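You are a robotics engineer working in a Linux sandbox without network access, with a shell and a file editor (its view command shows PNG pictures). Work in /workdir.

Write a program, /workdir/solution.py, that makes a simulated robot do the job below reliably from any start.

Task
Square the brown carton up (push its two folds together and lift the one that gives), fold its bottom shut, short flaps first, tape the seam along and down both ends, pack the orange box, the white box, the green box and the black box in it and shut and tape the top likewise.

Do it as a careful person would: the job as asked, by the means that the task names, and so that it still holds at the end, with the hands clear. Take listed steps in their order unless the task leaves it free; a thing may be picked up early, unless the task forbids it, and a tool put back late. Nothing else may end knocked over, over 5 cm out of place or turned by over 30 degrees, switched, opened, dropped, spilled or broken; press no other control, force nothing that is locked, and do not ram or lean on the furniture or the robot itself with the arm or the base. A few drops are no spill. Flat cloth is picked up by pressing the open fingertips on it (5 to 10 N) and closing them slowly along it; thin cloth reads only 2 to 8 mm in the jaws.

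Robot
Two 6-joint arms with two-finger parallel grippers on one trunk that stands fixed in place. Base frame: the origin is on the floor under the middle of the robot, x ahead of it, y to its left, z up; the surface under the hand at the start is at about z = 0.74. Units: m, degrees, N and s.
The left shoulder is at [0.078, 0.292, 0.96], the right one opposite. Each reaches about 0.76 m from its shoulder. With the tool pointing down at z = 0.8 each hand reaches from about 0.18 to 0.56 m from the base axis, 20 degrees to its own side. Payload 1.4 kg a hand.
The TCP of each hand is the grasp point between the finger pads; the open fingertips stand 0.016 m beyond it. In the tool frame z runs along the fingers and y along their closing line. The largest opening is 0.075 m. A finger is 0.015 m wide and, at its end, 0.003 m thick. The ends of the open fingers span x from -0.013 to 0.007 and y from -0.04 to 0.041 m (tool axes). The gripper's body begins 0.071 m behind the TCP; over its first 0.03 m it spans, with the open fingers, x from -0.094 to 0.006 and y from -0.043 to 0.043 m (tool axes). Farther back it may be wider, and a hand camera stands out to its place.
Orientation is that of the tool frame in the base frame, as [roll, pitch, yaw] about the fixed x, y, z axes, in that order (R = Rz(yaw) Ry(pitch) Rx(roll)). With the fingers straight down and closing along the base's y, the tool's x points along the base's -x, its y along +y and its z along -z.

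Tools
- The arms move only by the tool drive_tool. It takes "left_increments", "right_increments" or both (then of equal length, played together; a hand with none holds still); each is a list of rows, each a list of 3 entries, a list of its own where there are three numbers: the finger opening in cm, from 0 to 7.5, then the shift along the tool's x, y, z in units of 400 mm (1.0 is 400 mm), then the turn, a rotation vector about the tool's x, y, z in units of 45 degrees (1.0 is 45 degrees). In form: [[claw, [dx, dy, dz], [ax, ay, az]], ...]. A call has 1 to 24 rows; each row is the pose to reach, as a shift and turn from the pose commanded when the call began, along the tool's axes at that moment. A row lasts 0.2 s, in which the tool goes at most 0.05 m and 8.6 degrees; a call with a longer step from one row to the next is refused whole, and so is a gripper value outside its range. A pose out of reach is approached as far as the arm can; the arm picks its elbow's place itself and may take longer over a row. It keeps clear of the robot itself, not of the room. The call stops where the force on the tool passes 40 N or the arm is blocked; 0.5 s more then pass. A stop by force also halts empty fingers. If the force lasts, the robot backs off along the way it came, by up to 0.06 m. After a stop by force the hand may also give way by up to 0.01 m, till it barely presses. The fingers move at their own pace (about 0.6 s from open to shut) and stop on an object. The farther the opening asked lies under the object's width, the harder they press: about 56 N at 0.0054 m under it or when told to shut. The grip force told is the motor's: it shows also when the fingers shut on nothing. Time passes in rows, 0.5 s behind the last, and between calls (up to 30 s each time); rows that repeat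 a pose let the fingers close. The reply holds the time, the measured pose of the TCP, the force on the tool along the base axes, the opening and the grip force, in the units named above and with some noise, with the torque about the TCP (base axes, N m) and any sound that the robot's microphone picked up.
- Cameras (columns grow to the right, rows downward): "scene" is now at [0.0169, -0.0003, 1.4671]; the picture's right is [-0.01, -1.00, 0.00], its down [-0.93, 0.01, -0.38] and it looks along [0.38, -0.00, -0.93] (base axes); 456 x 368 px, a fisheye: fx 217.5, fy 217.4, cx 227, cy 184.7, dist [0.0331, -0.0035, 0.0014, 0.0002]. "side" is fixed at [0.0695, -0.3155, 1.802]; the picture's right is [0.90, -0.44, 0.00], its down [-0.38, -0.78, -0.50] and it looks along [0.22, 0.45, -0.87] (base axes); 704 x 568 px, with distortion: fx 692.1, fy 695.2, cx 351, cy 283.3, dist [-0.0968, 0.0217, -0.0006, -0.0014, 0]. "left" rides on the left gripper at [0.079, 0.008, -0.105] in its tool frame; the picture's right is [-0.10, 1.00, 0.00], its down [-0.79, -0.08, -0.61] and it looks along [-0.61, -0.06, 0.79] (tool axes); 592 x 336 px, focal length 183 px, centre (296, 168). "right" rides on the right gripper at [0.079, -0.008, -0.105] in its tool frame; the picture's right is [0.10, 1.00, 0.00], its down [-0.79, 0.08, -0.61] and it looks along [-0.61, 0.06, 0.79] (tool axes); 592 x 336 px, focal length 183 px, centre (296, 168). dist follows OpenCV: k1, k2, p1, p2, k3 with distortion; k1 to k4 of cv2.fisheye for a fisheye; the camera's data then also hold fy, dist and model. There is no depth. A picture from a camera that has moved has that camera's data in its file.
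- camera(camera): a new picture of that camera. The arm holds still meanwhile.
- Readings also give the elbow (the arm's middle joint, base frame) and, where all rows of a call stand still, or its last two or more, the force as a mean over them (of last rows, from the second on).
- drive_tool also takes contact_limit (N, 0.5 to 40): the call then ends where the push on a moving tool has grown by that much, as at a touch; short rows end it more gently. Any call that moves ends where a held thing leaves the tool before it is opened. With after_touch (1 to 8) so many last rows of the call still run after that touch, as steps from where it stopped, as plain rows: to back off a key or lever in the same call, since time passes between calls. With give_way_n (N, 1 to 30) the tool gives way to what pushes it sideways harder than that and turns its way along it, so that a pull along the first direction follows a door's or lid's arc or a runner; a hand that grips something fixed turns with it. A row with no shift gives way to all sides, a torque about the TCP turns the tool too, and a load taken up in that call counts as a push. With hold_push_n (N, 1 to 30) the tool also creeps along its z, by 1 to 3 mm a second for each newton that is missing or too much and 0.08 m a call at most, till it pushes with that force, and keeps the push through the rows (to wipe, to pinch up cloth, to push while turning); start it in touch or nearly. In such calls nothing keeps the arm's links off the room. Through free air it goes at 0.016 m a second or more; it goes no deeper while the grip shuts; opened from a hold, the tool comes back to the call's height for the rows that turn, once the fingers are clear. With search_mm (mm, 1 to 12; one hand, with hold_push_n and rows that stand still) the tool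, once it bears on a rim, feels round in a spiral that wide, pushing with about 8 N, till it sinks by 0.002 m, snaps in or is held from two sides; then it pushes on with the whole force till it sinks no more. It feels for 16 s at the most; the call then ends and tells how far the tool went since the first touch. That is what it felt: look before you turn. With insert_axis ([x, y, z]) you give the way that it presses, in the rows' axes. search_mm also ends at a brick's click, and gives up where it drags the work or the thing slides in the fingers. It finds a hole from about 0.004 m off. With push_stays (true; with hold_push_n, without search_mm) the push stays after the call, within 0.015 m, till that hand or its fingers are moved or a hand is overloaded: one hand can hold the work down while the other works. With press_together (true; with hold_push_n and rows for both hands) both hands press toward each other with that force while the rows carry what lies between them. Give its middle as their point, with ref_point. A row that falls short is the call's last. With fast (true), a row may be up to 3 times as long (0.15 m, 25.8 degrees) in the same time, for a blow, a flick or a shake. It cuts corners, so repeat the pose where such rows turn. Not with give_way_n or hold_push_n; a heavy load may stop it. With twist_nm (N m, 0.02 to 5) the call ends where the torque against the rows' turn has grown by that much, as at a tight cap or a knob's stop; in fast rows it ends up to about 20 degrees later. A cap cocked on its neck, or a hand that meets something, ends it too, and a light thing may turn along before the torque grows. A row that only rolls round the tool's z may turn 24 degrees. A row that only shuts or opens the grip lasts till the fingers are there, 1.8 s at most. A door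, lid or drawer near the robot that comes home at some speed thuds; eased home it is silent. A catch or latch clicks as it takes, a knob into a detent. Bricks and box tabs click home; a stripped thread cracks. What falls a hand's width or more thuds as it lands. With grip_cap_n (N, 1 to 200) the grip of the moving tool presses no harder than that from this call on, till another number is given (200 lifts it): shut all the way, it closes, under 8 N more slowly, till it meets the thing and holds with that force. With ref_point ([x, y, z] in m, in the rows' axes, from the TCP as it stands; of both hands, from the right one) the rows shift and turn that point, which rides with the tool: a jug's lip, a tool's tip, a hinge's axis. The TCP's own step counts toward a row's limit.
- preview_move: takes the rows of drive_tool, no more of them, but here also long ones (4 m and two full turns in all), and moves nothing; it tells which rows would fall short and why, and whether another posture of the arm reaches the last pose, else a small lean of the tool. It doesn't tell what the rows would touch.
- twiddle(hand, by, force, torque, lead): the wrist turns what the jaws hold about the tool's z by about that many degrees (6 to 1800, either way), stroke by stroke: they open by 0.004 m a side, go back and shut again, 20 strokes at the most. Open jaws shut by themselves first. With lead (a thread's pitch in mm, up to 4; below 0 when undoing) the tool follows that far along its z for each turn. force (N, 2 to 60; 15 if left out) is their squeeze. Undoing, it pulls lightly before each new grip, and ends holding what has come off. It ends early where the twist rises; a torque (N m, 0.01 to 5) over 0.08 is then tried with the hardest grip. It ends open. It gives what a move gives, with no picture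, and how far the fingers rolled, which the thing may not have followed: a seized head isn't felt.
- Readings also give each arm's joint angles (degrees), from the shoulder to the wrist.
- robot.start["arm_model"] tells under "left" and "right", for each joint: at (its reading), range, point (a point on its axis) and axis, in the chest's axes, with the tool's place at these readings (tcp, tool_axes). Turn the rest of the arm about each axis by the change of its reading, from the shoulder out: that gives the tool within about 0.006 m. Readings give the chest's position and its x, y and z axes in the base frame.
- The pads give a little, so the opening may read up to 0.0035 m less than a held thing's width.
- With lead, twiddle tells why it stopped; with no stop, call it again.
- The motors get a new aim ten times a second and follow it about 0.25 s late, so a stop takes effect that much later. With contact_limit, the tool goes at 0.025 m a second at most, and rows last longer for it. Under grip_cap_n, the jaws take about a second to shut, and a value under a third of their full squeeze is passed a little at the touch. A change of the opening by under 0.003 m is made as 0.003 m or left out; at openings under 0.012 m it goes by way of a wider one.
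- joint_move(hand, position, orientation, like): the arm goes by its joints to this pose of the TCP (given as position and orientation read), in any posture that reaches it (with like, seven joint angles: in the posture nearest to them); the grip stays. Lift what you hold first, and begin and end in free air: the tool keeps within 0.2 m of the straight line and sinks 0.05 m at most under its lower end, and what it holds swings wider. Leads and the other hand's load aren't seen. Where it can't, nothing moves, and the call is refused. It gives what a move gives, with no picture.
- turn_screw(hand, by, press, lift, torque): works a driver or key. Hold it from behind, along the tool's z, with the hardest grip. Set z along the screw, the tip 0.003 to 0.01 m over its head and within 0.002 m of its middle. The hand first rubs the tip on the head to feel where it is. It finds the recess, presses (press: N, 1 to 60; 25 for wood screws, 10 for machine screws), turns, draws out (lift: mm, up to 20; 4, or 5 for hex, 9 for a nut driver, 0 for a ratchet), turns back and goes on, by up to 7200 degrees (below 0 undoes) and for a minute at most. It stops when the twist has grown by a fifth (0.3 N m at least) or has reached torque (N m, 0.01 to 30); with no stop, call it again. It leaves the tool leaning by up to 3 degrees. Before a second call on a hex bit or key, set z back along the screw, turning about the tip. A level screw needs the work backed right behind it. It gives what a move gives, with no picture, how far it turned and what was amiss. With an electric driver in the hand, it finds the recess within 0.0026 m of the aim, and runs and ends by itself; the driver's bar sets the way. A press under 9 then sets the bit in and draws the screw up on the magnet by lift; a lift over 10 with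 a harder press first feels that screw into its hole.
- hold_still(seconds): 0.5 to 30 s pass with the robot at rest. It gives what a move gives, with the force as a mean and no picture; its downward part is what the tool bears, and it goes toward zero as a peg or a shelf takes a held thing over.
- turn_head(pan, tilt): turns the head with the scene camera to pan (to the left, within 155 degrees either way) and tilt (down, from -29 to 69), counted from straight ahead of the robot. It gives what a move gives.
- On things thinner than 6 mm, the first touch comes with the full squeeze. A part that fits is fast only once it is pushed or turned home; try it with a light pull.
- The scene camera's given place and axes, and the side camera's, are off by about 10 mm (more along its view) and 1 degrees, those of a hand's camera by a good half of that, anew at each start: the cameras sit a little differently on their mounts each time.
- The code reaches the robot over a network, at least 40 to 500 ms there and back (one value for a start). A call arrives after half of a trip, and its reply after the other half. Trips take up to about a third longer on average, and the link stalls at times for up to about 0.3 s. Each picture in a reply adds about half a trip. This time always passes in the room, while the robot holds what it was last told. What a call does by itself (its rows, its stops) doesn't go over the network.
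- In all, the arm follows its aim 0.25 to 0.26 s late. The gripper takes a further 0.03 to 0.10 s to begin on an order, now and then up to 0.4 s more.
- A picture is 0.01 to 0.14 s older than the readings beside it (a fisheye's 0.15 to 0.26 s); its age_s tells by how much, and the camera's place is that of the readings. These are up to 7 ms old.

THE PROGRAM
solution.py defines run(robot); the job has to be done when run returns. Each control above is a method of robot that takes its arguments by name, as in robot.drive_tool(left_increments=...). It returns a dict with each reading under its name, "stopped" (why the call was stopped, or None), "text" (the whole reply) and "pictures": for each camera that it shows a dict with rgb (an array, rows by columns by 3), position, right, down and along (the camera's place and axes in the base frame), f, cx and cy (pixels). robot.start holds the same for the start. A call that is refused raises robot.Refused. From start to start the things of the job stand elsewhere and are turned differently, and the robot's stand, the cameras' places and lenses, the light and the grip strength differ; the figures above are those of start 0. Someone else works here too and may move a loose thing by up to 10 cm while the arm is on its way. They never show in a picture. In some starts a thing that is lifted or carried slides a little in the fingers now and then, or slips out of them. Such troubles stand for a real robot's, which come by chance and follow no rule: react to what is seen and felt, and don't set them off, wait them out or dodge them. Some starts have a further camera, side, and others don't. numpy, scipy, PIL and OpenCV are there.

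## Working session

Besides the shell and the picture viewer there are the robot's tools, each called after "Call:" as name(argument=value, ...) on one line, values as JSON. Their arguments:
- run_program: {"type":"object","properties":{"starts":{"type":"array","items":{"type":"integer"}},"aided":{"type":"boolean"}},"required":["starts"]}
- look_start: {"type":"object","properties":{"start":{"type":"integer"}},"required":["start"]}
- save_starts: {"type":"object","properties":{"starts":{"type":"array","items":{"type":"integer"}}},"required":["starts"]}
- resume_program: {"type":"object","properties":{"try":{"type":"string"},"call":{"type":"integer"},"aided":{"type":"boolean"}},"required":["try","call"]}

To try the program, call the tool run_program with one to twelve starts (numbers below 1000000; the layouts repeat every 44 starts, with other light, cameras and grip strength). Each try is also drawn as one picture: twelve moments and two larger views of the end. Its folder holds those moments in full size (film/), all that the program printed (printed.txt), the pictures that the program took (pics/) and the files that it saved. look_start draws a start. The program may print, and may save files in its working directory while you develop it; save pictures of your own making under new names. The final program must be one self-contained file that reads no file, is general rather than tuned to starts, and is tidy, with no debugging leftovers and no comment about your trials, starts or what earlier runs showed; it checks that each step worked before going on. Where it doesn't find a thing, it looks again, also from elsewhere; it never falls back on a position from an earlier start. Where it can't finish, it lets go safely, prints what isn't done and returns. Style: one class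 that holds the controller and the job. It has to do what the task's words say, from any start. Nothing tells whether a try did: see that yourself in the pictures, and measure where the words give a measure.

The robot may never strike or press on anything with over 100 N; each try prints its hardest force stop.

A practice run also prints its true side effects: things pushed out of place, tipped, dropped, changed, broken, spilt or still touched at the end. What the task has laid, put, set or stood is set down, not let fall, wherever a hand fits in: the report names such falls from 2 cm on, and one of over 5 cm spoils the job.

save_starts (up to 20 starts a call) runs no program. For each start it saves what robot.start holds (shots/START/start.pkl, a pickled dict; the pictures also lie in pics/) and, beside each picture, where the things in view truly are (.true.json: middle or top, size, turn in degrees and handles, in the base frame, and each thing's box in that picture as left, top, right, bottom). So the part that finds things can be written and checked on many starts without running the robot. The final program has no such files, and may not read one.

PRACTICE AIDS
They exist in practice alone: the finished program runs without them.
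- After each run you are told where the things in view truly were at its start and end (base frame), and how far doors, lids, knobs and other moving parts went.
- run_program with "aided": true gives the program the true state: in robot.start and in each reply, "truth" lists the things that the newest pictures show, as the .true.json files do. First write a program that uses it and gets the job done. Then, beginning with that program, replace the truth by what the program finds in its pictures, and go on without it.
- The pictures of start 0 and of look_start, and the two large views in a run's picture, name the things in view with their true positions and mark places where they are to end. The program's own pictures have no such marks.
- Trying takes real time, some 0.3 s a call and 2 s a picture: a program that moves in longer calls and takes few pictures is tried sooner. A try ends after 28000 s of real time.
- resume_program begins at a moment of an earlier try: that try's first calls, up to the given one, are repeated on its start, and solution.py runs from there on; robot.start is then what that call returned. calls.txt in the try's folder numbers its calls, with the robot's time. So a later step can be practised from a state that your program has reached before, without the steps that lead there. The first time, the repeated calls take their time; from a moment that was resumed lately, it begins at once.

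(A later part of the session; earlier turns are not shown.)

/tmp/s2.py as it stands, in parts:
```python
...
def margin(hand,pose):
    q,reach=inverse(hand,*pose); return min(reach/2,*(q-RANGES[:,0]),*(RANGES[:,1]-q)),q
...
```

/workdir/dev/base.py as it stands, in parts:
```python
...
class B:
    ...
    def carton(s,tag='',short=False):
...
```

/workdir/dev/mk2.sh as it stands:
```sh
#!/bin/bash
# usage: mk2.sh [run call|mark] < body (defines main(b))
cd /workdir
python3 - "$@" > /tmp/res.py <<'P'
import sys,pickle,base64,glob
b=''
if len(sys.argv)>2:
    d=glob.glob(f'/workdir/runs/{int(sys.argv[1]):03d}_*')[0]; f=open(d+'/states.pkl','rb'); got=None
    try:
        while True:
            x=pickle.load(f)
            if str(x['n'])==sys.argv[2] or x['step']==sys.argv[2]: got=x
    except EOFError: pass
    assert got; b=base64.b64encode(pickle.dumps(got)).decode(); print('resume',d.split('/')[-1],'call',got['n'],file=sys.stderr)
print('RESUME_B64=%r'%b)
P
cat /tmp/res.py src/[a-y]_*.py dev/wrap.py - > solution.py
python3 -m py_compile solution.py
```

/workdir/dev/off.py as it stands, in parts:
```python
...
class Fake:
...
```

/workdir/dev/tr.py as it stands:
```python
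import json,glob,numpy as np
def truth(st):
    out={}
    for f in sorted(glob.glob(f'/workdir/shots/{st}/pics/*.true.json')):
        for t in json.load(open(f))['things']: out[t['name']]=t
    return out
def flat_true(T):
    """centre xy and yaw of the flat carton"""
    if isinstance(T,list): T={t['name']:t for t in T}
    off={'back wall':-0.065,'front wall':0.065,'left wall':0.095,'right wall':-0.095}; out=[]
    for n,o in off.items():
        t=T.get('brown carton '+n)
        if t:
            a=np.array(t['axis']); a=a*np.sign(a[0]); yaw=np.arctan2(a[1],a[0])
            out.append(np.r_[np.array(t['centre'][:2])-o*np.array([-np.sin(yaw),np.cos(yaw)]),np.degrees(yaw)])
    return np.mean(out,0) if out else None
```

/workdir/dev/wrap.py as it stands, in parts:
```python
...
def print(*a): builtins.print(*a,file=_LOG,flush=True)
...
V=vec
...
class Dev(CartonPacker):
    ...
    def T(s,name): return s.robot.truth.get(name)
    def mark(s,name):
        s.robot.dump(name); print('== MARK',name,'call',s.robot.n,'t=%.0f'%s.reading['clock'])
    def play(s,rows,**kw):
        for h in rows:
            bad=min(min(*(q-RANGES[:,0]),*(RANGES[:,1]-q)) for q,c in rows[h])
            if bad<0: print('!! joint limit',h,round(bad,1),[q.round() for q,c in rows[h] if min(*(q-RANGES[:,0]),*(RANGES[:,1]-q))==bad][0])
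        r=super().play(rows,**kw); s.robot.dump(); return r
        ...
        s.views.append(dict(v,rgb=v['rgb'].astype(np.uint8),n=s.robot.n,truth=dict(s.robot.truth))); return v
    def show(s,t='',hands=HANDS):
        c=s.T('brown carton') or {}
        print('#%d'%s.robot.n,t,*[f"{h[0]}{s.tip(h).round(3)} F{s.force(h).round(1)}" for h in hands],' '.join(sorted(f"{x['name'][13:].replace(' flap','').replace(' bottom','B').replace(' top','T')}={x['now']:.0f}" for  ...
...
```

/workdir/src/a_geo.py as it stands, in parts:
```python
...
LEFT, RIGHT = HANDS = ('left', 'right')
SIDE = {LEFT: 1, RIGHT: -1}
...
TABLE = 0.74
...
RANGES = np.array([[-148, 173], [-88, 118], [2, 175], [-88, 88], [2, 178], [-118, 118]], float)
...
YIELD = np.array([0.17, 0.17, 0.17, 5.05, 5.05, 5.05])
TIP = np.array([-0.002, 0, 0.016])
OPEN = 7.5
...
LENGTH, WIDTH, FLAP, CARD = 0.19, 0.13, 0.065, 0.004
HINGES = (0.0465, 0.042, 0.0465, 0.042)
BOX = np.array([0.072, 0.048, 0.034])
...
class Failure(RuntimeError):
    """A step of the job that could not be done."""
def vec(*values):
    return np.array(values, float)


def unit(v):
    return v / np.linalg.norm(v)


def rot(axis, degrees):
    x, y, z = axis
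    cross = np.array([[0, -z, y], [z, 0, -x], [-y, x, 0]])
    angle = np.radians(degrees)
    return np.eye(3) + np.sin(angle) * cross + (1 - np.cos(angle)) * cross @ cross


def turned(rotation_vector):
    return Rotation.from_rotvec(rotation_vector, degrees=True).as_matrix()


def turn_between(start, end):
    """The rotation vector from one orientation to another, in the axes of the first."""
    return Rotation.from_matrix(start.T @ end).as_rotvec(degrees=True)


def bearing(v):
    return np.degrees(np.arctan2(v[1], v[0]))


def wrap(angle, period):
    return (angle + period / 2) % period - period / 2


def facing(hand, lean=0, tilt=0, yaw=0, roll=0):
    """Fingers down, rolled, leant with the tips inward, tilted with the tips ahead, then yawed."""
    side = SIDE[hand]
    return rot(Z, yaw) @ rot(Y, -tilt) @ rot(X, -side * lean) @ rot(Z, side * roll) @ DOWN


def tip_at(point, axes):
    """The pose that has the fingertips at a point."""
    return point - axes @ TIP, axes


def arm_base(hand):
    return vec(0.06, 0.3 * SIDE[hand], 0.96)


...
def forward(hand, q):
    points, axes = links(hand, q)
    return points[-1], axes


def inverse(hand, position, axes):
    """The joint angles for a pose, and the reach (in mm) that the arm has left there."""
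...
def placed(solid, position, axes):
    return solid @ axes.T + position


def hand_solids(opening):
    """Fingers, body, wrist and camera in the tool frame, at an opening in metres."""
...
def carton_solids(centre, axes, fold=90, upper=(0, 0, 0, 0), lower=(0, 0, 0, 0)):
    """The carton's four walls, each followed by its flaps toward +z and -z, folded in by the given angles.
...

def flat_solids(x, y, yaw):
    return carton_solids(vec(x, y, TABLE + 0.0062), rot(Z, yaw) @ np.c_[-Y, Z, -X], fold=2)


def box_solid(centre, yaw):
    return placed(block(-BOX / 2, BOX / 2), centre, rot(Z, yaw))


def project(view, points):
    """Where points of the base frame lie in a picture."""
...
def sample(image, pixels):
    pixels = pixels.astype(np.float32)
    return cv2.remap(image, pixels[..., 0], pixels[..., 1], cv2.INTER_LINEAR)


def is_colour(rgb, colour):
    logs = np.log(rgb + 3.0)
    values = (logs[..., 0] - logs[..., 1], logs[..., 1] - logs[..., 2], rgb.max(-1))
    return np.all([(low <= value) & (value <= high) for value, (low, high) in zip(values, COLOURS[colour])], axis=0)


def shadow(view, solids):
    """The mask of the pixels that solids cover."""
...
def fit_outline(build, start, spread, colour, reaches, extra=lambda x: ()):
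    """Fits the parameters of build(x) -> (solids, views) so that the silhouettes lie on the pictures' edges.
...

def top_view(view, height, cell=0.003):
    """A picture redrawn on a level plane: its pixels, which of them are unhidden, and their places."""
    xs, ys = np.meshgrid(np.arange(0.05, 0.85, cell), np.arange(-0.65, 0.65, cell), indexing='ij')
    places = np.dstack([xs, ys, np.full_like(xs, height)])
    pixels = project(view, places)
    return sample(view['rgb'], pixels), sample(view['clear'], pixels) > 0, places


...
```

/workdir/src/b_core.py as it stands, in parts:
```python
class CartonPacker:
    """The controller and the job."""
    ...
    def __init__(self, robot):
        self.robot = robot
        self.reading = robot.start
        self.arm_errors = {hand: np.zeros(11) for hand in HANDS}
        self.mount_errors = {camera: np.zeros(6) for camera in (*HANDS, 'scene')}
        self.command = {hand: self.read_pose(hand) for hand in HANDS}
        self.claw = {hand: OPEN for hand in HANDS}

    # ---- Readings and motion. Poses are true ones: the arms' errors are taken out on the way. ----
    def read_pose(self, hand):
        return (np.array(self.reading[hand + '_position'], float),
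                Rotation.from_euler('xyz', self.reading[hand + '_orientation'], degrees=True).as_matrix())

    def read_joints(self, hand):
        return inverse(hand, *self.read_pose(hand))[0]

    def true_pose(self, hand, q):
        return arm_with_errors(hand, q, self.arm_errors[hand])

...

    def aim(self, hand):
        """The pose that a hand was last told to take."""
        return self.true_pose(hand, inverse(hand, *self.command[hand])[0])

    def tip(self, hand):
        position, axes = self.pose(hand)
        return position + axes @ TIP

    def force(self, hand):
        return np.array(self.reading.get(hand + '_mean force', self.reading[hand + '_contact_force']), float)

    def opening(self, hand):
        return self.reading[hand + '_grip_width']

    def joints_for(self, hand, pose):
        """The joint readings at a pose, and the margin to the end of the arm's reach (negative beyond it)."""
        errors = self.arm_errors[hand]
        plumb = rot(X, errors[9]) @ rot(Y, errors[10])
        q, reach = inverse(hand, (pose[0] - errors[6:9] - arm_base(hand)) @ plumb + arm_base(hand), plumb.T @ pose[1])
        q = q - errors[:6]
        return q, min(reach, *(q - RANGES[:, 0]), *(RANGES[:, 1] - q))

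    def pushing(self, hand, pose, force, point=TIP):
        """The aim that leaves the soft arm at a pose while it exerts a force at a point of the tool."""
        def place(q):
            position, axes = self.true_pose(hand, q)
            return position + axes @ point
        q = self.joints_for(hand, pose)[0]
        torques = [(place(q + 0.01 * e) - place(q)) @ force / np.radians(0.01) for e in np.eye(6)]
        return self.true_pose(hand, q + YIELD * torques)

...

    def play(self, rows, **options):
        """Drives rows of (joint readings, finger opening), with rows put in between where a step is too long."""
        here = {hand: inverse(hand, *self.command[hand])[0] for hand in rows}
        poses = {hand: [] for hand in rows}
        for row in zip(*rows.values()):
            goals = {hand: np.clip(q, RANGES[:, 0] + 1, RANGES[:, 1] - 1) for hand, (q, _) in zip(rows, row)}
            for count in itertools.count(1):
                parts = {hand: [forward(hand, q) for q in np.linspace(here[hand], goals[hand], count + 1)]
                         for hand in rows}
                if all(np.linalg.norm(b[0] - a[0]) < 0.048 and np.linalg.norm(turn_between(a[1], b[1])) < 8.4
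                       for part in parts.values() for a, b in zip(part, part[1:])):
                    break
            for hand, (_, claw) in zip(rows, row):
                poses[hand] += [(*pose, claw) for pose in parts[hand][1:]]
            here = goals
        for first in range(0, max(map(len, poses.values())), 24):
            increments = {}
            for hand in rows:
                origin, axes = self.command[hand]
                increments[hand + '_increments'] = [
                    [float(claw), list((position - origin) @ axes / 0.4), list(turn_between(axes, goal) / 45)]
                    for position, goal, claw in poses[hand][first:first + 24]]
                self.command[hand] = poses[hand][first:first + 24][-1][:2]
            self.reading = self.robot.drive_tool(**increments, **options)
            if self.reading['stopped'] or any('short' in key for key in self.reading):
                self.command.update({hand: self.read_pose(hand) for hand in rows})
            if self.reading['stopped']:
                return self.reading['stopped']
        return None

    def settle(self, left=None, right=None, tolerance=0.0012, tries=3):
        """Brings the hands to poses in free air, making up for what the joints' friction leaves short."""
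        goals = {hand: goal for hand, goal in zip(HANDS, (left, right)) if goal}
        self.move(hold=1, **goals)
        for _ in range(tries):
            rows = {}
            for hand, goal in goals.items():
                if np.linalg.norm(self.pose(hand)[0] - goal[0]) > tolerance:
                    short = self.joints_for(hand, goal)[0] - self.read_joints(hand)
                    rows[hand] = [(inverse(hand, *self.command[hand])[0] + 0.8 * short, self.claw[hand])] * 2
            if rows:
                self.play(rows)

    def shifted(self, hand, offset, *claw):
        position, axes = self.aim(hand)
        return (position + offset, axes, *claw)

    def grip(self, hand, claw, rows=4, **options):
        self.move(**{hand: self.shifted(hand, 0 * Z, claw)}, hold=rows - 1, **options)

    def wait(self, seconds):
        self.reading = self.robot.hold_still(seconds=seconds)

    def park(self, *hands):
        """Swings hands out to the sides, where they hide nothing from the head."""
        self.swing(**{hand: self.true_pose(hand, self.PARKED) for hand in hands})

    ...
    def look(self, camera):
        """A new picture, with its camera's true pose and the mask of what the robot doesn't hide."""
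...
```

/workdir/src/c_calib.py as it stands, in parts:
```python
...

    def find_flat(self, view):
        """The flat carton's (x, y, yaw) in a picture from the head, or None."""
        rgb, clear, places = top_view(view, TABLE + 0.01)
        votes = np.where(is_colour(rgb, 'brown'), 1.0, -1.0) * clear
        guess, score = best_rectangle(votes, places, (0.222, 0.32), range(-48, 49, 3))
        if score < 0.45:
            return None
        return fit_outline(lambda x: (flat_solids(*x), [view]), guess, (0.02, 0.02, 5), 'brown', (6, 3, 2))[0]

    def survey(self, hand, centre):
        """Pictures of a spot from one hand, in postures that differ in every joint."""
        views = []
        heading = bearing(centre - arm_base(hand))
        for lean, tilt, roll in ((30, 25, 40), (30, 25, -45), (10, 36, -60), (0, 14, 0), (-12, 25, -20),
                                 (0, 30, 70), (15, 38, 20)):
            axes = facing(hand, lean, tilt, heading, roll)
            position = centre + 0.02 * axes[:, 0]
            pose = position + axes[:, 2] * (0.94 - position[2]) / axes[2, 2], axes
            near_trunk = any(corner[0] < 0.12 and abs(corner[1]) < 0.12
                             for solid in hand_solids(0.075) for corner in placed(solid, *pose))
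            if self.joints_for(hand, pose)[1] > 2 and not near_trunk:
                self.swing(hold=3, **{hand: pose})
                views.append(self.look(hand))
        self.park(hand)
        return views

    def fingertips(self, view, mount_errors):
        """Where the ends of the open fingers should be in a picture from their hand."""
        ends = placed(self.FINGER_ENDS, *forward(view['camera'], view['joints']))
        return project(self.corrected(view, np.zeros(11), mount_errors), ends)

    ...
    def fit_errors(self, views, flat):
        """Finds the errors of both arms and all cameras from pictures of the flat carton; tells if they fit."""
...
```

```bash
cd /workdir; python3 - <<'E'
import re
p='src/b_core.py'; s=open(p).read()
a=s.index("    def aim(self, hand):"); b=s.index("    def tip(self, hand):")
s=s[:a]+s[b:]
s=s.replace("""        self.claw = {hand: OPEN for hand in HANDS}
""","""        self.aim = dict(self.command)
        self.claw = {hand: OPEN for hand in HANDS}
        self.burden = {hand: None for hand in HANDS}
""")
a=s.index("    def pushing(self"); b=s.index("    def play(self")
s=s[:a]+'''    def margin(self, hand, pose):
        return self.joints_for(hand, pose)[1]

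    def reaching(self, hand, pose_for, axes, margin=6, most=48):
        """The pose_for(axes) whose axes are tilted away from the arm's base as little as its reach allows."""
        pivot = np.cross(unit((pose_for(axes)[0] - arm_base(hand)) * (1, 1, 0)), Z)
        poses = [pose_for(rot(pivot, tilt) @ axes) for tilt in range(0, most + 1, 2)]
        return max(poses, key=lambda pose: min(self.margin(hand, pose), margin))

    def yielding(self, hand, q, force, point):
        """How far the joints yield while the tool exerts a force at one of its points."""
        def place(q):
            return placed(point, *self.true_pose(hand, q))
        return YIELD * [(place(q + 0.01 * e) - place(q)) @ force / np.radians(0.01) for e in np.eye(6)]

    def pushing(self, hand, pose, force, point=TIP):
        """The aim that leaves the soft arm at a pose while it exerts a force."""
        q = self.joints_for(hand, (pose[0] + FLEX * force, pose[1]))[0]
        return self.true_pose(hand, q + self.yielding(hand, q, force, point))

    def joint_aim(self, hand, pose):
        """The joint angles to command for a pose, with the sag under what the hand carries made up for."""
        q = self.joints_for(hand, pose)[0]
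        return q if self.burden[hand] is None else q + self.yielding(hand, q, *self.burden[hand])

    def move(self, left=(), right=(), step=0.04, hold=0, **options):
        """Leads the hands together through poses, each with an optional finger opening in cm as third entry.

        A row covers at most step metres; hold repeats the last row. Returns why the robot stopped, if it did.
        """
        ways = {hand: way if isinstance(way, list) else [way] for hand, way in zip(HANDS, (left, right)) if way}
        rows = {hand: [] for hand in ways}
        for i in range(max(map(len, ways.values()))):
            goals = {hand: way[min(i, len(way) - 1)] for hand, way in ways.items()}
            turns = {hand: turn_between(self.aim[hand][1], goals[hand][1]) for hand in ways}
            count = int(max(max(np.linalg.norm(goals[hand][0] - self.aim[hand][0]) / step,
                                np.linalg.norm(turns[hand]) / 7.5) for hand in ways) - 1e-3) + 1
            for hand, (position, axes, *claw) in goals.items():
                start, start_axes = self.aim[hand]
                self.claw[hand] = claw[0] if claw else self.claw[hand]
                for share in np.arange(1, count + 1) / count:
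                    pose = start + (position - start) * share, start_axes @ turned(turns[hand] * share)
                    rows[hand].append((self.joint_aim(hand, pose), self.claw[hand]))
                self.aim[hand] = position, axes
        return self.play({hand: rows[hand] + rows[hand][-1:] * hold for hand in rows}, **options)

    def follow(self, stages, **options):
        """Moves through stages, each of which holds a pose for every hand that takes part."""
        return self.move(**{hand: [stage[hand] for stage in stages] for hand in stages[0]}, **options)

    def swing(self, left=None, right=None, hold=0):
        """Takes the hands through free air to poses, with the joints turning evenly and no dip on the way."""
        rows = {}
        for hand, goal in zip(HANDS, (left, right)):
            if goal:
                start, end = inverse(hand, *self.command[hand])[0], self.joint_aim(hand, goal)
                floor = min(self.underside(hand, start), self.underside(hand, end))
                self.aim[hand], self.claw[hand] = goal[:2], goal[2] if len(goal) > 2 else self.claw[hand]
                rows[hand] = []
                for share in [*(0.5 - 0.5 * np.cos(np.linspace(0, np.pi, 8)[1:]))] + [1] * hold:
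                    q = start + (end - start) * share
                    while self.underside(hand, q) < floor - 0.003:
                        q[1] -= 0.5
                    rows[hand].append((q, self.claw[hand]))
        if self.play(rows):
            raise Failure('an arm met something on its way')

    def underside(self, hand, q):
        return placed(np.concatenate(hand_solids(0.075)), *self.true_pose(hand, q))[:, 2].min()

'''+s[b:]
s=s.replace("""                self.command.update({hand: self.read_pose(hand) for hand in rows})
""","""                self.command.update({hand: self.read_pose(hand) for hand in rows})
                self.aim.update({hand: self.pose(hand) for hand in rows})
""")
a=s.index("    def settle(self"); b=s.index("    def grip(self")
s=s[:a]+'''    def settle(self, left=None, right=None, tolerance=0.0012, tries=3):
        """Brings the hands to poses in free air, making up for what the joints' friction leaves short."""
        goals = {hand: goal for hand, goal in zip(HANDS, (left, right)) if goal}
        self.move(hold=1, **goals)
        for _ in range(tries):
            rows = {}
            for hand, goal in goals.items():
                if np.linalg.norm(self.pose(hand)[0] - goal[0]) > tolerance:
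                    short = self.joints_for(hand, goal)[0] - self.read_joints(hand)
                    rows[hand] = [(inverse(hand, *self.command[hand])[0] + 0.8 * short, self.claw[hand])] * 2
            if rows:
                self.play(rows)

    def shifted(self, hand, offset, *claw):
        return (self.aim[hand][0] + offset, self.aim[hand][1], *claw)

'''+s[b:]
open(p,'w').write(s)
p='src/a_geo.py'; s=open(p).read()
s=s.replace("TIP = np.array([-0.002, 0, 0.016])","FLEX = 0.00025\nTIP = np.array([-0.002, 0, 0.016])")
s=s.replace('''def arm_base(hand):''','''def tip_on(point, axes):
    """The same for shut fingers, but with their lowest corner at the point's height."""
    return tip_at(point + (0.0075 * abs(axes[2, 0]) + 0.003 * abs(axes[2, 1])) * Z, axes)


def arm_base(hand):''')
open(p,'w').write(s)
E
grep -n "aim(" src/*.py dev/wrap.py; sed -n '/^def main/,$p' runs/034_start26/solution.py; cat runs/034_start26/log.txt | cut -c1-250; sed -n '/^def main/,$p' runs/018_start26/solution.py; grep -n "def fixz" -A8 runs/020_start26/solution.py;  grep -n "def ori" -A3 runs/020_start26/solution.py; cat runs/020_start26/log.txt | cut -c1-220
```

```text
src/b_core.py:71:    def joint_aim(self, hand, pose):
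src/b_core.py:93:                    rows[hand].append((self.joint_aim(hand, pose), self.claw[hand]))
src/b_core.py:106:                start, end = inverse(hand, *self.command[hand])[0], self.joint_aim(hand, goal)
def main(b):
    b.robot.turn_head(pan=0,tilt=65)
    b.park(*HANDS)
    v=b.look('scene'); f=b.find_flat(v); print('flat',f)
    for h in HANDS: print(len(b.survey(h,V(*f[:2],TABLE))))
    b.look('scene'); b.mark('surveyed')
flat [0.3729 0.0162 0.3118]
7
7
== MARK surveyed call 34 t=68
def main(b):
    def pts(c,yaw,half,z,F=0,lean=15,tilt=0):
        G=rot('z',yaw)
        return {h:loaded(h,*tip(V(*c,z[h] if isinstance(z,dict) else z)+G@[0,s*half,0],ori(s,lean,tilt,yaw)),G@[0,-s*F,0])+(0,) for h,s in SIDE.items()}
    c=(0.362,-0.033); yaw=-1
    b.go(**pts(c,yaw,0.175,0.80)); b.go(**pts(c,yaw,0.175,0.752),hold=1)
    b.go(**pts(c,yaw,0.175,0.732),step=0.004,hold=2)
    z={h:tipof(b,h)[2]+0.002 for h in HANDS}
    print(z)
    b.go(**pts(c,yaw,0.175,z),hold=1); fixz(b,z)
    b.go(**pts(c,yaw,0.160,z,2),step=0.004,hold=1);fixz(b,z)
    b.go(**pts(c,yaw,0.160,z,7),step=0.004,hold=1);fixz(b,z); b.carton(short=True)
    b.go(**pts((0.37,-0.05),20,0.160,z,7),step=0.012,astep=4,hold=1); b.pic('side'); b.carton(short=True)
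    b.go(**pts((0.36,-0.065),0,0.160,z,7),step=0.012,astep=4,hold=1); b.carton(short=True)
    b.go(**pts((0.36,-0.065),0,0.160,z,7,25,0),step=0.012,astep=4,hold=2); b.pic('side'); b.carton()
    b.z=z
    x=0.36; yl=0.095; yr=-0.225
    RL=ori(1,25,0,0); RR=ori(-1,25,0,0)
    def arc(a,F,lift=0):
        t=np.radians(a)
        b.go(left=loaded('left',*tip([x,yl-F*0.00025,z['left']-0.001],RL),[0,-F,-1]),right=loaded('right',*tip([x,yr+F*0.00025+0.13*(1-np.cos(t)),z['right']+lift+0.13*np.sin(t)-0.004*(a>0)],RR),[0,F,F*(lift+0.13*np.sin(t))/(0.19+0.13*np.cos(t))]),step=0.008,astep=3,hold=2)
        b.carton(a,short=True)
    arc(0,15); arc(0,15,0.015); arc(0,15,0.03); arc(0,20,0.03); arc(0,25,0.03);
def run(robot):
    b=B(robot)
    try: main(b)
    finally: b.r.dump()
147:def fixz(b,z,tol=0.001,n=2):
148-    for i in range(n):
149-        e={h:z[h]-tipof(b,h)[2] for h in z}
150-        if max(abs(v) for v in e.values())<tol: break
151-        b.go(**{h:(b.cmd[h][0]+UP*e[h],b.cmd[h][1]) for h in z},hold=1,tag='fix')
152-def swing(b,step=6,**aims):
153-    ways={}
154-    qs={h:(ik(h,*b.cmd[h])[0],ik(h,*a[:2])[0]) for h,a in aims.items()}
155-    n=int(max(np.abs(q1-q0).max() for q0,q1 in qs.values())/step)+1
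24 0    tips [0.3607 0.1033 0.7387] [ 0.3606 -0.2356  0.7429] [ 0.73 -0.73 -0.68] [ 1.08 -0.06 -0.99]
  TRUE 0 left wall=2[0.362, 0.031, 0.748] right wall=2[0.363, -0.159, 0.744] back wall=178[0.363, -0.129, 0.75]
25 1    tips [0.3605 0.0946 0.7404] [ 0.3571 -0.2261  0.743 ] [-1.32  0.91  1.3 ] [ 1.92 -0.71 -1.4 ]
  TRUE 0 left wall=2[0.362, 0.031, 0.748] right wall=2[0.363, -0.159, 0.744] back wall=178[0.363, -0.129, 0.75]
26 8    tips [0.3617 0.0911 0.7411] [ 0.3573 -0.2216  0.7439] [-1.98  9.13  0.83] [ 0.69 -8.97 -0.84]
  TRUE 0 left wall=2[0.363, 0.031, 0.748] right wall=2[0.363, -0.159, 0.744] back wall=178[0.363, -0.129, 0.75]
27 8    tips [0.3617 0.0909 0.7411] [ 0.3596 -0.2206  0.7733] [-1.5   7.76 -0.31] [ 0.32 -6.96 -1.31]
  TRUE 0 left wall=2[0.363, 0.031, 0.754] right wall=2[0.365, -0.158, 0.767] back wall=178[0.365, -0.128, 0.77]
28 12    tips [0.3616 0.0897 0.7412] [ 0.36   -0.2192  0.775 ] [ 1.18 12.12  3.1 ] [  1.21 -11.97  -0.08]
  TRUE 0 left wall=2[0.363, 0.031, 0.754] right wall=2[0.366, -0.158, 0.768] back wall=178[0.365, -0.128, 0.771]
29 16    tips [0.3616 0.0885 0.7412] [ 0.3595 -0.2187  0.7754] [ 0.97 16.12  5.21] [  1.63 -14.92   0.  ]
  TRUE 0 left wall=2[0.363, 0.031, 0.754] right wall=2[0.365, -0.159, 0.769] back wall=178[0.365, -0.128, 0.772]
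30 20    tips [0.3615 0.0872 0.7416] [ 0.3587 -0.2172  0.7769] [ 0.1  20.72  3.09] [ -0.22 -19.64   0.98]
  TRUE 0 left wall=2[0.363, 0.031, 0.754] right wall=2[0.365, -0.159, 0.77] back wall=178[0.365, -0.128, 0.773]
31 25    tips [0.3622 0.0861 0.742 ] [ 0.3583 -0.2131  0.7795] [-2.22 23.8   3.6 ] [  1.63 -24.39   2.31]
  TRUE 0 left wall=18[0.363, 0.034, 0.765] right wall=18[0.365, -0.158, 0.762] back wall=162[0.364, -0.124, 0.785]
```

```bash
cd /workdir; python3 - <<'E'
p='src/a_geo.py'; s=open(p).read()
a=s.index("def top_view(")
s=s[:a]+'''def level_grid(x, y, height, half, cell):
    steps = np.arange(-half, half + 1) * cell
    return np.dstack([*np.meshgrid(x + steps, y + steps, indexing='ij'), np.full((len(steps),) * 2, height)])


def search(view, shape, colour, guess, reach, yaws, cell=0.003):
    """The (x, y, yaw) near a guess at which the solids shape(x, y, yaw) best cover a colour, and a score."""
    corners = np.concatenate(shape(*guess[:2], 0))
    half, play = int(np.linalg.norm(np.ptp(corners, axis=0)) / 2 / cell) + 8, int(reach / cell)
    places = level_grid(*guess[:2], corners[:, 2].mean(), half + play, cell)
    pixels = project(view, places)
    votes = np.where(is_colour(sample(view['rgb'], pixels), colour), 1, -1) * (sample(view['clear'], pixels) > 0)
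    found = []
    for yaw in yaws:
        inside = sample(shadow(view, shape(*guess[:2], yaw)), pixels[play:-play, play:-play]) // 128
        rim = cv2.dilate(inside, np.ones((7, 7))) - cv2.dilate(inside, np.ones((3, 3)))
        pattern = (inside - 0.7 * rim) / max(inside.sum(), 1)
        scores = cv2.matchTemplate(votes.astype(np.float32), pattern.astype(np.float32), cv2.TM_CCORR)
        row, column = np.unravel_index(scores.argmax(), scores.shape)
        found.append((scores.max(), *places[row + half, column + half, :2], yaw))
    score, *pose = max(found)
    return vec(*pose), score


'''
a=s.index("def flat_solids("); b=s.index("def box_solid(")
s=s[:a]+'''def lying(x, y, yaw, fold=2):
    """The solids of the carton on its side, with its bottom toward the robot; flat unless a fold is given."""
    centre = vec(x, y, TABLE + CARD + WIDTH / 2 * np.sin(np.radians(fold)))
    return carton_solids(centre, rot(Z, yaw) @ np.c_[-Y, Z, -X], fold)


'''+s[b:]
open(p,'w').write(s)
p='src/c_calib.py'; s=open(p).read()
a=s.index("    def find_flat("); b=s.index("    def survey(")
s=s[:a]+'''    def find_flat(self, view):
        """The flat carton's (x, y, yaw) in a picture from the head, or None."""
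        guess, score = search(view, lying, 'brown', (0.38, 0.03), 0.26, range(-48, 49, 3))
        if score < 0.45:
            return None
        return fit_outline(lambda x: (lying(*x), [view]), guess, (0.02, 0.02, 5), 'brown', (6, 3, 2))[0]

'''+s[b:]
s=s.replace("flat_solids(","lying(")
s+='''    def calibrate(self):
        self.robot.turn_head(pan=0, tilt=65)
        self.park(*HANDS)
        first = self.look('scene')
        flat = self.find_flat(first)
        views = [view for hand in HANDS for view in self.survey(hand, vec(*flat[:2], TABLE))]
        return self.fit_errors([first, self.look('scene')] + views, flat)

'''
open(p,'w').write(s)
p='src/b_core.py'; s=open(p).read()
s=s.replace('''        poses = [pose_for(rot(pivot, tilt) @ axes) for tilt in range(0, most + 1, 2)]
        return max(poses, key=lambda pose: min(self.margin(hand, pose), margin))
''','''        poses = []
        for tilt in range(0, most + 1, 2):
            poses.append(pose_for(rot(pivot, tilt) @ axes))
            if self.margin(hand, poses[-1]) >= margin:
                break
        return max(poses, key=lambda pose: self.margin(hand, pose))
''')
s=s.replace('''    def joint_aim(self''','''    def poke(self, hand, point, axes, force=0 * Z, place=tip_at):
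        """The aim for shut fingers that press with their tips at a point."""
        return (*self.reaching(hand, lambda axes: self.pushing(hand, place(point, axes), force), axes), 0)

    def joint_aim(self''')
s=s.replace('''    def grip(self''','''    def lower(self, hand, depth, force=4, step=0.003):
        """Lowers a hand step by step until something bears it; tells if that happened within a depth."""
        self.move(hold=2, **{hand: self.shifted(hand, -step * Z)})
        free = self.force(hand)[2]
        for _ in range(round(depth / step) - 1):
            if self.move(hold=2, **{hand: self.shifted(hand, -step * Z)}) or self.force(hand)[2] > free + force:
                return True
        return False

    def grip(self''')
open(p,'w').write(s)
E
cat > src/d_makeup.py <<'E'
    # ---- Squaring the carton up and standing it on end ----

    def at_fold(self, hand, flat, inset, height, force=(0, 0), lean=25, along=0, roll=0):
        """The aim for shut fingers at their side of the flat carton; the force is given inward and upward."""
        frame, side = rot(Z, flat[2]), SIDE[hand]
        point = vec(*flat[:2], self.floor[hand] + height) + frame @ (along, side * (HALF_FLAT - inset), 0)
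        return self.poke(hand, point, facing(hand, lean, 0, flat[2], roll),
                         frame @ (0, -side * force[0], force[1]), tip_on)

    def sole(self, hand):
        """The height of the lowest corner of the shut fingers."""
        position, axes = self.pose(hand)
        return position[2] - tip_on(0 * Z, axes)[0][2]

    def flank(self, flat, heights, **style):
        """Sets the shut fingers down beside the folds, feels for the table and takes them to some heights over it."""
        def beside(heights):
            return {hand: self.at_fold(hand, flat, -0.014, heights[hand], **style) for hand in HANDS}
        self.floor = dict.fromkeys(HANDS, TABLE)
        self.swing(**beside(dict.fromkeys(HANDS, 0.1)))
        self.settle(**beside(dict.fromkeys(HANDS, 0.016)), tries=1)
        self.move(**beside(dict.fromkeys(HANDS, -0.008)), step=0.004, hold=2)
        touched = {hand: self.sole(hand) + 0.0005 for hand in HANDS}
        self.floor = dict(touched)
        for _ in range(3):
            self.move(**beside(heights), hold=1)
            errors = {hand: touched[hand] + heights[hand] - self.sole(hand) for hand in HANDS}
            if max(map(abs, errors.values())) < 0.0008:
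                break
            self.floor = {hand: self.floor[hand] + 0.8 * errors[hand] for hand in HANDS}
        print('flank', touched, self.floor, errors)

    def shift_flat(self, flat, goal):
        """Slides the flat carton to another (x, y, yaw) between the fingertips."""
        nearest = flat[0] - HALF_FLAT * abs(np.sin(np.radians(flat[2])))
        style = dict(lean=15, along=0.085 if nearest < 0.29 else 0)

        def stage(place, inset, force, height=0.002):
            return {hand: self.at_fold(hand, place, inset, height, (force, 0), **style) for hand in HANDS}
        self.flank(flat, dict.fromkeys(HANDS, 0.002), **style)
        self.follow([stage(flat, 0, 2), stage(flat, 0, 7)], step=0.004, hold=1)
        self.follow([stage(place, 0, 7) for place in np.linspace(flat, goal, 7)[1:]], step=0.012, hold=1)
        self.follow([stage(goal, 0, 0), stage(goal, -0.012, 0, 0.004)], step=0.006)
        self.follow([stage(goal, -0.02, 0, 0.1)])

    def square_up(self, flat, most):
        """Pushes the folds together with up to most newtons and leads the right one up, over and back to square."""
        def left(force, lean=25):
            return self.at_fold(LEFT, flat, 0, 0, (force, -0.15 * force - 0.5), lean)

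        def right(angle, force):
            cos, sin = np.cos(np.radians(angle)), np.sin(np.radians(angle))
            out = np.interp(angle, (30, 90, 145), (WIDTH, 0.118, 0.095))
            if angle < 90:
                return self.at_fold(RIGHT, flat, WIDTH * (1 - cos), 0.002 + WIDTH * (sin - 1) + out,
                                    (force, force * WIDTH * sin / (LENGTH + WIDTH * cos)))
            return self.at_fold(RIGHT, flat, WIDTH - 0.002 - out * cos, 0.002 + out * sin, (force * sin, force * cos))

        def lifted(force, height=0.035):
            return self.at_fold(RIGHT, flat, 0, height, (force, force * (height - 0.005) / 0.32))

        self.flank(flat, {LEFT: 0.0003, RIGHT: 0.005})
        self.move([left(1), left(8)], [lifted(1, 0.005), lifted(8, 0.005)], step=0.006, hold=1)
        self.show('pinch')
        for forces in ((8, 12), (16, 20), (25, most)):
            self.move([left(force) for force in forces], [lifted(force) for force in forces], step=0.008, hold=2)
            self.show(forces)
        arc = ((17, 12, 25), (22, 8, 25), (35, 6, 28), (45, 4, 31), (60, 3, 35))
        self.follow([{LEFT: left(force, lean), RIGHT: right(angle, force)} for angle, force, lean in arc], step=0.01, hold=1)
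        self.show(np.linalg.norm(self.tip(LEFT) - self.tip(RIGHT)))
        self.move([left(3, 40)], [right(angle, 3) for angle in (75, 90, 100, 110)], step=0.01, hold=1)
        self.show(110)
        self.move([self.at_fold(LEFT, flat, -0.05, 0.05, lean=40), self.at_fold(LEFT, flat, -0.09, 0.2)], step=0.03)
        self.move(right=[right(angle, 3) for angle in (120, 130, 142)], step=0.008, hold=1)
        self.show(142)
        self.wait(20)
        self.move(right=[self.at_fold(RIGHT, flat, WIDTH - 0.002 - 0.097 * np.cos(angle), 0.002 + 0.097 * np.sin(angle))
                         for angle in np.radians(range(135, 69, -13))], step=0.01)
        self.move(right=self.at_fold(RIGHT, flat, 0.06, 0.2))

    def flap_hold(self, yaw, tilt):
        """The left hand's axes on the far-left long flap of a carton whose seam has some yaw."""
        return facing(LEFT, 20, tilt, yaw + 90, -90)

    def stand_up(self, tube, spot):
        """Lifts the lying tube by its upper bottom flap, so that it hangs bottom up, and stands it on a spot."""
        x, y, yaw, fold = tube
        frame = rot(Z, yaw)
        wall = vec(x, y, TABLE + 0.006) + frame @ rot(X, fold) @ (-WIDTH / 2 * Y) * (1, 1, -2)
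        grasp = wall + frame @ (0.025 - HINGES[0] - FLAP, 0.01, 0)
        axes = self.flap_hold(yaw - 90, 50)
        before = grasp - 0.03 * axes[:, 2]
        self.swing(left=(before + 0.07 * Z, axes, OPEN))
        self.move([(before, axes), (grasp, axes)], step=0.02, hold=1)
        rise = frame @ (0.01, 0, 0.034)
        self.move([(grasp + rise * share, axes, OPEN * (1 - share)) for share in np.arange(1, 7) / 6], hold=3)
        self.show('grasped')
        print(self.opening(LEFT))
        end = vec(*spot[:2], 0) + rot(Z, spot[2]) @ (-0.01, WIDTH / 2 + 0.01, 0)
        start = (grasp + rise) * (1, 1, 0)
        self.move([(start + (end - start) * share + height * Z, self.flap_hold(yaw - 90 + (spot[2] + 90 - yaw) * turn, tilt))
                   for share, turn, height, tilt in ((0, 0, 0.965, 45), (0.15, 0, 1.0, 30), (0.45, 0.2, 1.005, 12),
                                                     (0.85, 0.7, 0.99, -3), (1, 1, 0.975, -8))], step=0.02, hold=1)
        self.show('hanging')
        self.move((end + 0.955 * Z, self.flap_hold(spot[2], -7)), step=0.006)
        print('lowered', self.lower(LEFT, 0.021))
        self.show('down')
        self.grip(LEFT, 4)
        self.move(self.shifted(LEFT, -0.07 * self.aim[LEFT][1][:, 2]))

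    # ---- Flaps ----

    def at_flap(self, hand, carton, wall, angle, axes, force=0, out=0.05, off=0.003, along=0):
        """The aim for a fingertip that presses on the outside of an upper flap, folded in by an angle."""
        centre, frame = carton
        normal = frame @ rot(Z, 90 * wall) @ -Y
        hinge = centre + normal * ((WIDTH, LENGTH)[wall % 2] + CARD) / 2 + HINGES[wall] * Z
        fold = rot(np.cross(Z, normal), -angle)
        point = hinge + fold @ (out * Z + off * normal) + along * frame[:, wall % 2]
        return self.poke(hand, point, axes, -force * fold @ normal)

    def fold_short_flaps(self, carton):
        """Folds both short flaps in, and far enough down that they stay level."""
        yaw = bearing(carton[1][:, 1])

        def stage(angle, force=0, **where):
            lean = np.interp(angle, (100, 135, 165), (28, 15, 0))
            return {hand: self.at_flap(hand, carton, wall, angle, facing(hand, lean, 15, yaw), force, along=-0.02, **where)
                    for hand, wall in ((LEFT, 3), (RIGHT, 1))}
        self.swing(**stage(0, out=0.11, off=0.035))
        self.move(**stage(0, off=0.02))
        self.settle(**stage(0, off=0.009))
        for group in (((0, 0), (15, 1.5), (30, 2.5)), ((45, 2.5), (60, 2.5), (75, 2.5), (90, 2.5)), ((105, 2.5), (120, 2.5), (135, 3)), ((150, 3.5), (165, 4))):
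            self.follow([stage(*step) for step in group], step=0.007, hold=1)
            self.show(group[-1])
        self.wait(10)
        self.follow([stage(angle) for angle in range(150, 59, -15)], step=0.012)
        self.move(**stage(60, out=0.07, off=0.09))

    def crease_long_flaps(self, carton):
        """Folds both long flaps flat and lets them spring back."""
        yaw = bearing(carton[1][:, 0])

        def stage(angle, force=0, out=0.048, off=0.004):
            lean = np.interp(angle, (10, 90), (65, 28))
            return {hand: self.at_flap(hand, carton, wall, angle, facing(hand, lean, 15, yaw + skew), force, out, off)
                    for hand, wall, skew in ((LEFT, 2, 25), (RIGHT, 0, 5))}
        self.swing(**stage(0, out=0.13, off=0.05))
        self.move(**stage(0, off=0.03))
        self.settle(**stage(0, off=0.012))
        for group in (((0, 0), (5, 2), (12, 4), (20, 6)), ((30, 6), (45, 5)), ((60, 5), (75, 5), (90, 6))):
            self.follow([stage(*step) for step in group], step=0.006, hold=1)
            self.show(group[-1])
        self.wait(8)
        self.follow([stage(angle) for angle in (90, 75, 60, 45, 30)], step=0.01)
        self.move(**stage(30, out=0.09, off=0.05))

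E
sed -i 's/^HINGES = /HALF_FLAT = (LENGTH + WIDTH) \/ 2\nHINGES = /' src/a_geo.py
python3 - <<'E'
import json
for l in open('/workdir/runs/036_start26/calls.jsonl'):
    d=json.loads(l)
print(json.dumps([t for t in d['r'].get('truth',[]) if 'carton' in t['name']])[:3500])
E
```

```text
[{"name": "brown carton", "centre": [0.359, 0.058, 0.851], "size": [0.19, 0.091, 0.004], "yaw": 0.0, "tilt": 90, "foot_top_z": [0.806, 0.897]}, {"name": "brown carton inside", "top": [0.359, 0.124, 0.891], "size": [0.178, 0.118], "yaw": 0.0}, {"name": "brown carton front bottom flap", "centre": [0.359, 0.084, 0.917], "handles": [[0.328, 0.104, 0.932]], "moves": "turns", "axis": [-1.0, 0.0, 0.0], "pivot": [0.359, 0.058, 0.897], "now": 53.0, "shut_open": [90.0, 0.0]}, {"name": "brown carton back bottom flap", "centre": [0.366, 0.165, 0.918], "handles": [[0.396, 0.146, 0.933]], "moves": "turns", "axis": [1.0, 0.0, 0.0], "pivot": [0.366, 0.191, 0.897], "now": 51.7, "shut_open": [90.0, 0.0]}, {"name": "brown carton left bottom flap", "centre": [0.298, 0.123, 0.889], "handles": [[0.324, 0.142, 0.885]], "moves": "turns", "axis": [0.06, 1.0, 0.0], "pivot": [0.265, 0.125, 0.893], "now": 97.9, "shut_open": [90.0, 0.0]}, {"name": "brown carton right bottom flap", "centre": [0.426, 0.126, 0.889], "handles": [[0.401, 0.106, 0.885]], "moves": "turns", "axis": [-0.06, -1.0, 0.0], "pivot": [0.459, 0.124, 0.893], "now": 98.2, "shut_open": [90.0, 0.0]}, {"name": "brown carton back wall", "centre": [0.366, 0.191, 0.851], "moves": "turns", "axis": [0.0, 0.0, 1.0], "pivot": [0.461, 0.189, 0.851], "now": 93.0, "shut_open": [90.0, 0.0]}, {"name": "brown carton left wall", "centre": [0.265, 0.125, 0.851], "moves": "turns", "axis": [0.0, 0.0, 1.0], "pivot": [0.271, 0.19, 0.851], "now": 87.0, "shut_open": [90.0,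 0.0]}, {"name": "brown carton right wall", "centre": [0.459, 0.124, 0.851], "moves": "turns", "axis": [0.0, 0.0, 1.0], "pivot": [0.454, 0.059, 0.851], "now": 87.0, "shut_open": [90.0, 0.0]}, {"name": "brown carton front top flap", "centre": [0.359, 0.058, 0.773], "handles": [[0.359, 0.059, 0.748]], "moves": "turns", "axis": [1.0, 0.0, 0.0], "pivot": [0.359, 0.058, 0.806], "now": 1.4, "shut_open": [90.0, 0.0]}, {"name": "brown carton back top flap", "centre": [0.366, 0.191, 0.773], "handles": [[0.366, 0.191, 0.748]], "moves": "turns", "axis": [-1.0, 0.0, 0.0], "pivot": [0.366, 0.191, 0.806], "now": 0.7, "shut_open": [90.0, 0.0]}, {"name": "brown carton left top flap", "centre": [0.266, 0.125, 0.777], "handles": [[0.266, 0.125, 0.752]], "moves": "turns", "axis": [-0.06, -1.0, 0.0], "pivot": [0.265, 0.125, 0.81], "now": 0.9, "shut_open": [90.0, 0.0]}]
```

```bash
cd /workdir; python3 - <<'E'
p='src/d_makeup.py'; s=open(p).read()
s=s.replace("""        wall = vec(x, y, TABLE + 0.006) + frame @ rot(X, fold) @ (-WIDTH / 2 * Y) * (1, 1, -2)
""","""        wall = vec(x, y, TABLE + 0.006) + frame @ (0, -np.cos(np.radians(fold)) / 2, np.sin(np.radians(fold))) * WIDTH
""")
open(p,'w').write(s)
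p='src/a_geo.py'; s=open(p).read()
s=s.replace('''def box_solid(''','''def on_flaps(x, y, yaw, fold=90, upper=(0, 0, 0, 0)):
    """The solids of the carton standing on its open flaps."""
    return carton_solids(vec(x, y, TABLE + HINGES[0] + FLAP), rot(Z, yaw), fold, upper)


def box_solid(''')
open(p,'w').write(s)
p='dev/wrap.py'; s=open(p).read()
s=s.replace("    def show(s,t=''","""    def truly(s):
        w={n:s.T('brown carton '+n) for n in ('front wall','back wall','left wall','right wall')}; w['front wall']=w['front wall'] or s.T('brown carton')
        c=[(V(*w[a]['centre'])+w[b]['centre'])/2 for a,b in (('front wall','back wall'),('left wall','right wall')) if w[a] and w[b]]
        c0=s.T('brown carton') or {}; ax=(s.T('brown carton back bottom flap') or s.T('brown carton front top flap') or {}).get('axis',[1,0,0])
        return (np.mean(c,0) if c else None), round(wrap(bearing(ax),180),1), (w['left wall'] or w['right wall'] or {}).get('now')
    def show(s,t=''""")
open(p,'w').write(s)
E
dev/mk2.sh <<'E'
def main(b):
    x,counts=b.calibrate(); print(x[:3],counts.sum(0)); b.mark('calibrated')
    flat=b.find_flat(b.look('scene')); print('flat',flat,b.truly())
    b.shift_flat(flat,V(0.37,-0.05,0)); b.park(*HANDS)
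    flat=b.find_flat(b.look('scene')); print('flat',flat,b.truly()); b.mark('shifted')
    b.square_up(flat,30); b.park(*HANDS)
    v=b.look('scene'); g,sc=search(v,lambda *x:lying(*x,90),'brown',(flat[0],flat[1]+0.065),0.08,range(-15,16,3))
    tube,c=fit_outline(lambda x:(lying(*x),[v]),(*g,90),(0.02,0.02,5,10),'brown',(6,3,2)); print('tube',g,sc,tube,c,b.truly()); b.mark('squared')
    b.stand_up(tube,V(0.40,0,-45)); b.park(*HANDS)
    v=b.look('scene'); g,sc=search(v,on_flaps,'brown',(0.4,0),0.08,range(-66,-23,3))
    p,c=fit_outline(lambda x:(on_flaps(*x[:4],x[4:]),[v]),(*g,90,0,0,0,0),(0.02,0.02,5,5,5,5,5,5),'brown',(6,3,2)); print('stood',g,sc,p,c,b.truly()); b.mark('stood')
    carton=(V(p[0],p[1],0.851),rot(Z,p[2]))
    b.fold_short_flaps(carton); b.park(*HANDS)
    v=b.look('scene')
    p,c=fit_outline(lambda x:(on_flaps(*x[:4],(x[4],98,x[5],98)),[v]),(*p[:4],0,0),(0.02,0.02,5,5,5,5),'brown',(6,3,2)); print('short',p,c,b.truly()); b.mark('short')
    carton=(V(p[0],p[1],0.851),rot(Z,p[2]))
    b.crease_long_flaps(carton); b.park(*HANDS)
    v=b.look('scene'); b.look('side')
    p,c=fit_outline(lambda x:(on_flaps(*x[:4],(x[4],98,x[5],98)),[v]),(*p[:4],52,52),(0.02,0.02,5,5,5,5),'brown',(6,3,2)); print('long',p,c,b.truly()); b.show(); b.mark('creased')
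E
cat > /tmp/d.py <<'E'
E
python3 - <<'E'
# dry run of motions only
exec(open('/workdir/dev/off.py').read())
b=CartonPacker(Fake(26))
class M:
    pass
def play(rows,**k):
    for h in rows:
        m=min(min(*(q-RANGES[:,0]),*(RANGES[:,1]-q)) for q,c in rows[h])
        if m<6: print('low margin',h,round(m,1),rows[h][-1][0].round())
        p,R=forward(h,rows[h][-1][0]); b.command[h]=(p,R)
        b.reading=dict(b.reading); b.reading[h+'_position']=p; b.reading[h+'_orientation']=Rotation.from_matrix(R).as_euler('xyz',degrees=True)
b.play=play; b.show=lambda *a:None; b.wait=lambda s:None
import time;t=time.time()
b.park(*HANDS)
print('shift');b.shift_flat(vec(.37,.01,1),vec(.37,-.05,0)); print('sq'); b.square_up(vec(.37,-.05,0),30); print('st'); b.stand_up(vec(.37,.015,0,90),vec(.4,0,-45))
c=(vec(.4,0,.851),rot(Z,-45)); print('short'); b.fold_short_flaps(c); print('long'); b.crease_long_flaps(c); print(time.time()-t)
E
```

```text
shift
flank {'left': np.float64(0.7324999999999997), 'right': np.float64(0.7325000000000002)} {'left': np.float64(0.7324999999999997), 'right': np.float64(0.7325000000000002)} {'left': np.float64(-1.1102230246251565e-16), 'right': np.float64(-2.220446049250313e-16)}
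sq
flank {'left': np.float64(0.7325000000000002), 'right': np.float64(0.7324999999999999)} {'left': np.float64(0.7325000000000002), 'right': np.float64(0.7324999999999999)} {'left': np.float64(1.1102230246251565e-16), 'right': np.float64(1.1102230246251565e-16)}
st
0.075
lowered False
short
long
0.6014702320098877
```

Call:
run_program(starts=[26])

```text
start 26: the program ran to its end; ended at 267 s after 107 calls; force stops 1, the hardest at 40 N; side effects: none; picture: runs/043_start26/film.png
truly, at the start (base frame, m): orange box middle [0.62, -0.148, 0.757], turned 109.0 degrees; brown carton inside top [0.333, 0.078, 0.808], turned -89.0 degrees; white box middle [0.574, 0.067, 0.757], turned -93.0 degrees; green box middle [0.615, 0.157, 0.757], turned -96.0 degrees; black box middle [0.54, 0.18, 0.757], turned -93.0 degrees; brown carton back bottom flap middle [0.295, -0.052, 0.75], turned to 0.0 degrees (shut 90.0, open 0.0); brown carton back wall middle [0.374, -0.051, 0.75], turned to 178.0 degrees (shut 90.0, open 0.0); brown carton front bottom flap middle [0.294, 0.078, 0.742], turned to 0.0 degrees (shut 90.0, open 0.0); brown carton left bottom flap middle [0.298, 0.108, 0.748], turned to 0.0 degrees (shut 90.0, open 0.0); red tape gun middle [0.409, 0.329, 0.769], turned 10.0 degrees; brown carton back top flap middle [0.453, -0.051, 0.75], turned to 0.0 degrees (shut 90.0, open 0.0); brown carton left wall middle [0.373, 0.109, 0.748], turned to 2.0 degrees (shut 90.0, open 0.0); brown carton left top flap middle [0.447, 0.109, 0.748], turned to 0.0 degrees (shut 90.0, open 0.0); brown carton front top flap middle [0.452, 0.079, 0.742], turned to 0.0 degrees (shut 90.0, open 0.0); white guide roller middle [0.405, 0.485,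 0.762], turned -90.0 degrees; roll hub middle [0.29, 0.505, 0.756], turned -90.0 degrees
truly, at the end (base frame, m): brown carton middle [0.33, -0.026, 0.851], turned -44.0 degrees; orange box middle [0.62, -0.148, 0.757], turned 109.0 degrees; brown carton inside top [0.377, 0.022, 0.891], turned -44.0 degrees; white box middle [0.574, 0.067, 0.757], turned -93.0 degrees; green box middle [0.615, 0.157, 0.757], turned -96.0 degrees; black box middle [0.54, 0.18, 0.757], turned -93.0 degrees; roll hub middle [0.29, 0.505, 0.756], turned -90.0 degrees; clamp disc middle [0.3, 0.645, 0.747], turned -90.0 degrees; white guide roller middle [0.405, 0.485, 0.762], turned -90.0 degrees; guard film roll middle [0.29, 0.785, 0.755], turned -90.0 degrees; black guide roller middle [0.47, 0.485, 0.762], turned -90.0 degrees; red tape gun middle [0.409, 0.329, 0.769], turned 10.0 degrees
truly, parts that move: brown carton back bottom flap turns from 90 (shut) to 0 (open) degrees: 0 at the start, -22.9 to 90.7 on the way, 53 at the end; brown carton back wall turns from 90 (shut) to 0 (open) degrees: 178 at the start, 45 to 178 on the way, 93 at the end; brown carton front bottom flap turns from 90 (shut) to 0 (open) degrees: 0 at the start, -1.5 to 78.3 on the way, 45.1 at the end; brown carton left bottom flap turns from 90 (shut) to 0 (open) degrees: 0 at the start, 0 to 164.5 on the way, 102.9 at the end; brown carton back top flap turns from 90 (shut) to 0 (open) degrees: 0 at the start, -0.8 to 0.3 on the way, 0.3 at the end; brown carton left wall turns from 90 (shut) to 0 (open) degrees: 2 at the start, 2 to 135.1 on the way, 87 at the end; brown carton left top flap turns from 90 (shut) to 0 (open) degrees: 0 at the start, 0 to 3.7 on the way, 0.9 at the end; brown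 carton front top flap turns from 90 (shut) to 0 (open) degrees: 0 at the start, 0 to 4.4 on the way, 2.3 at the end
```

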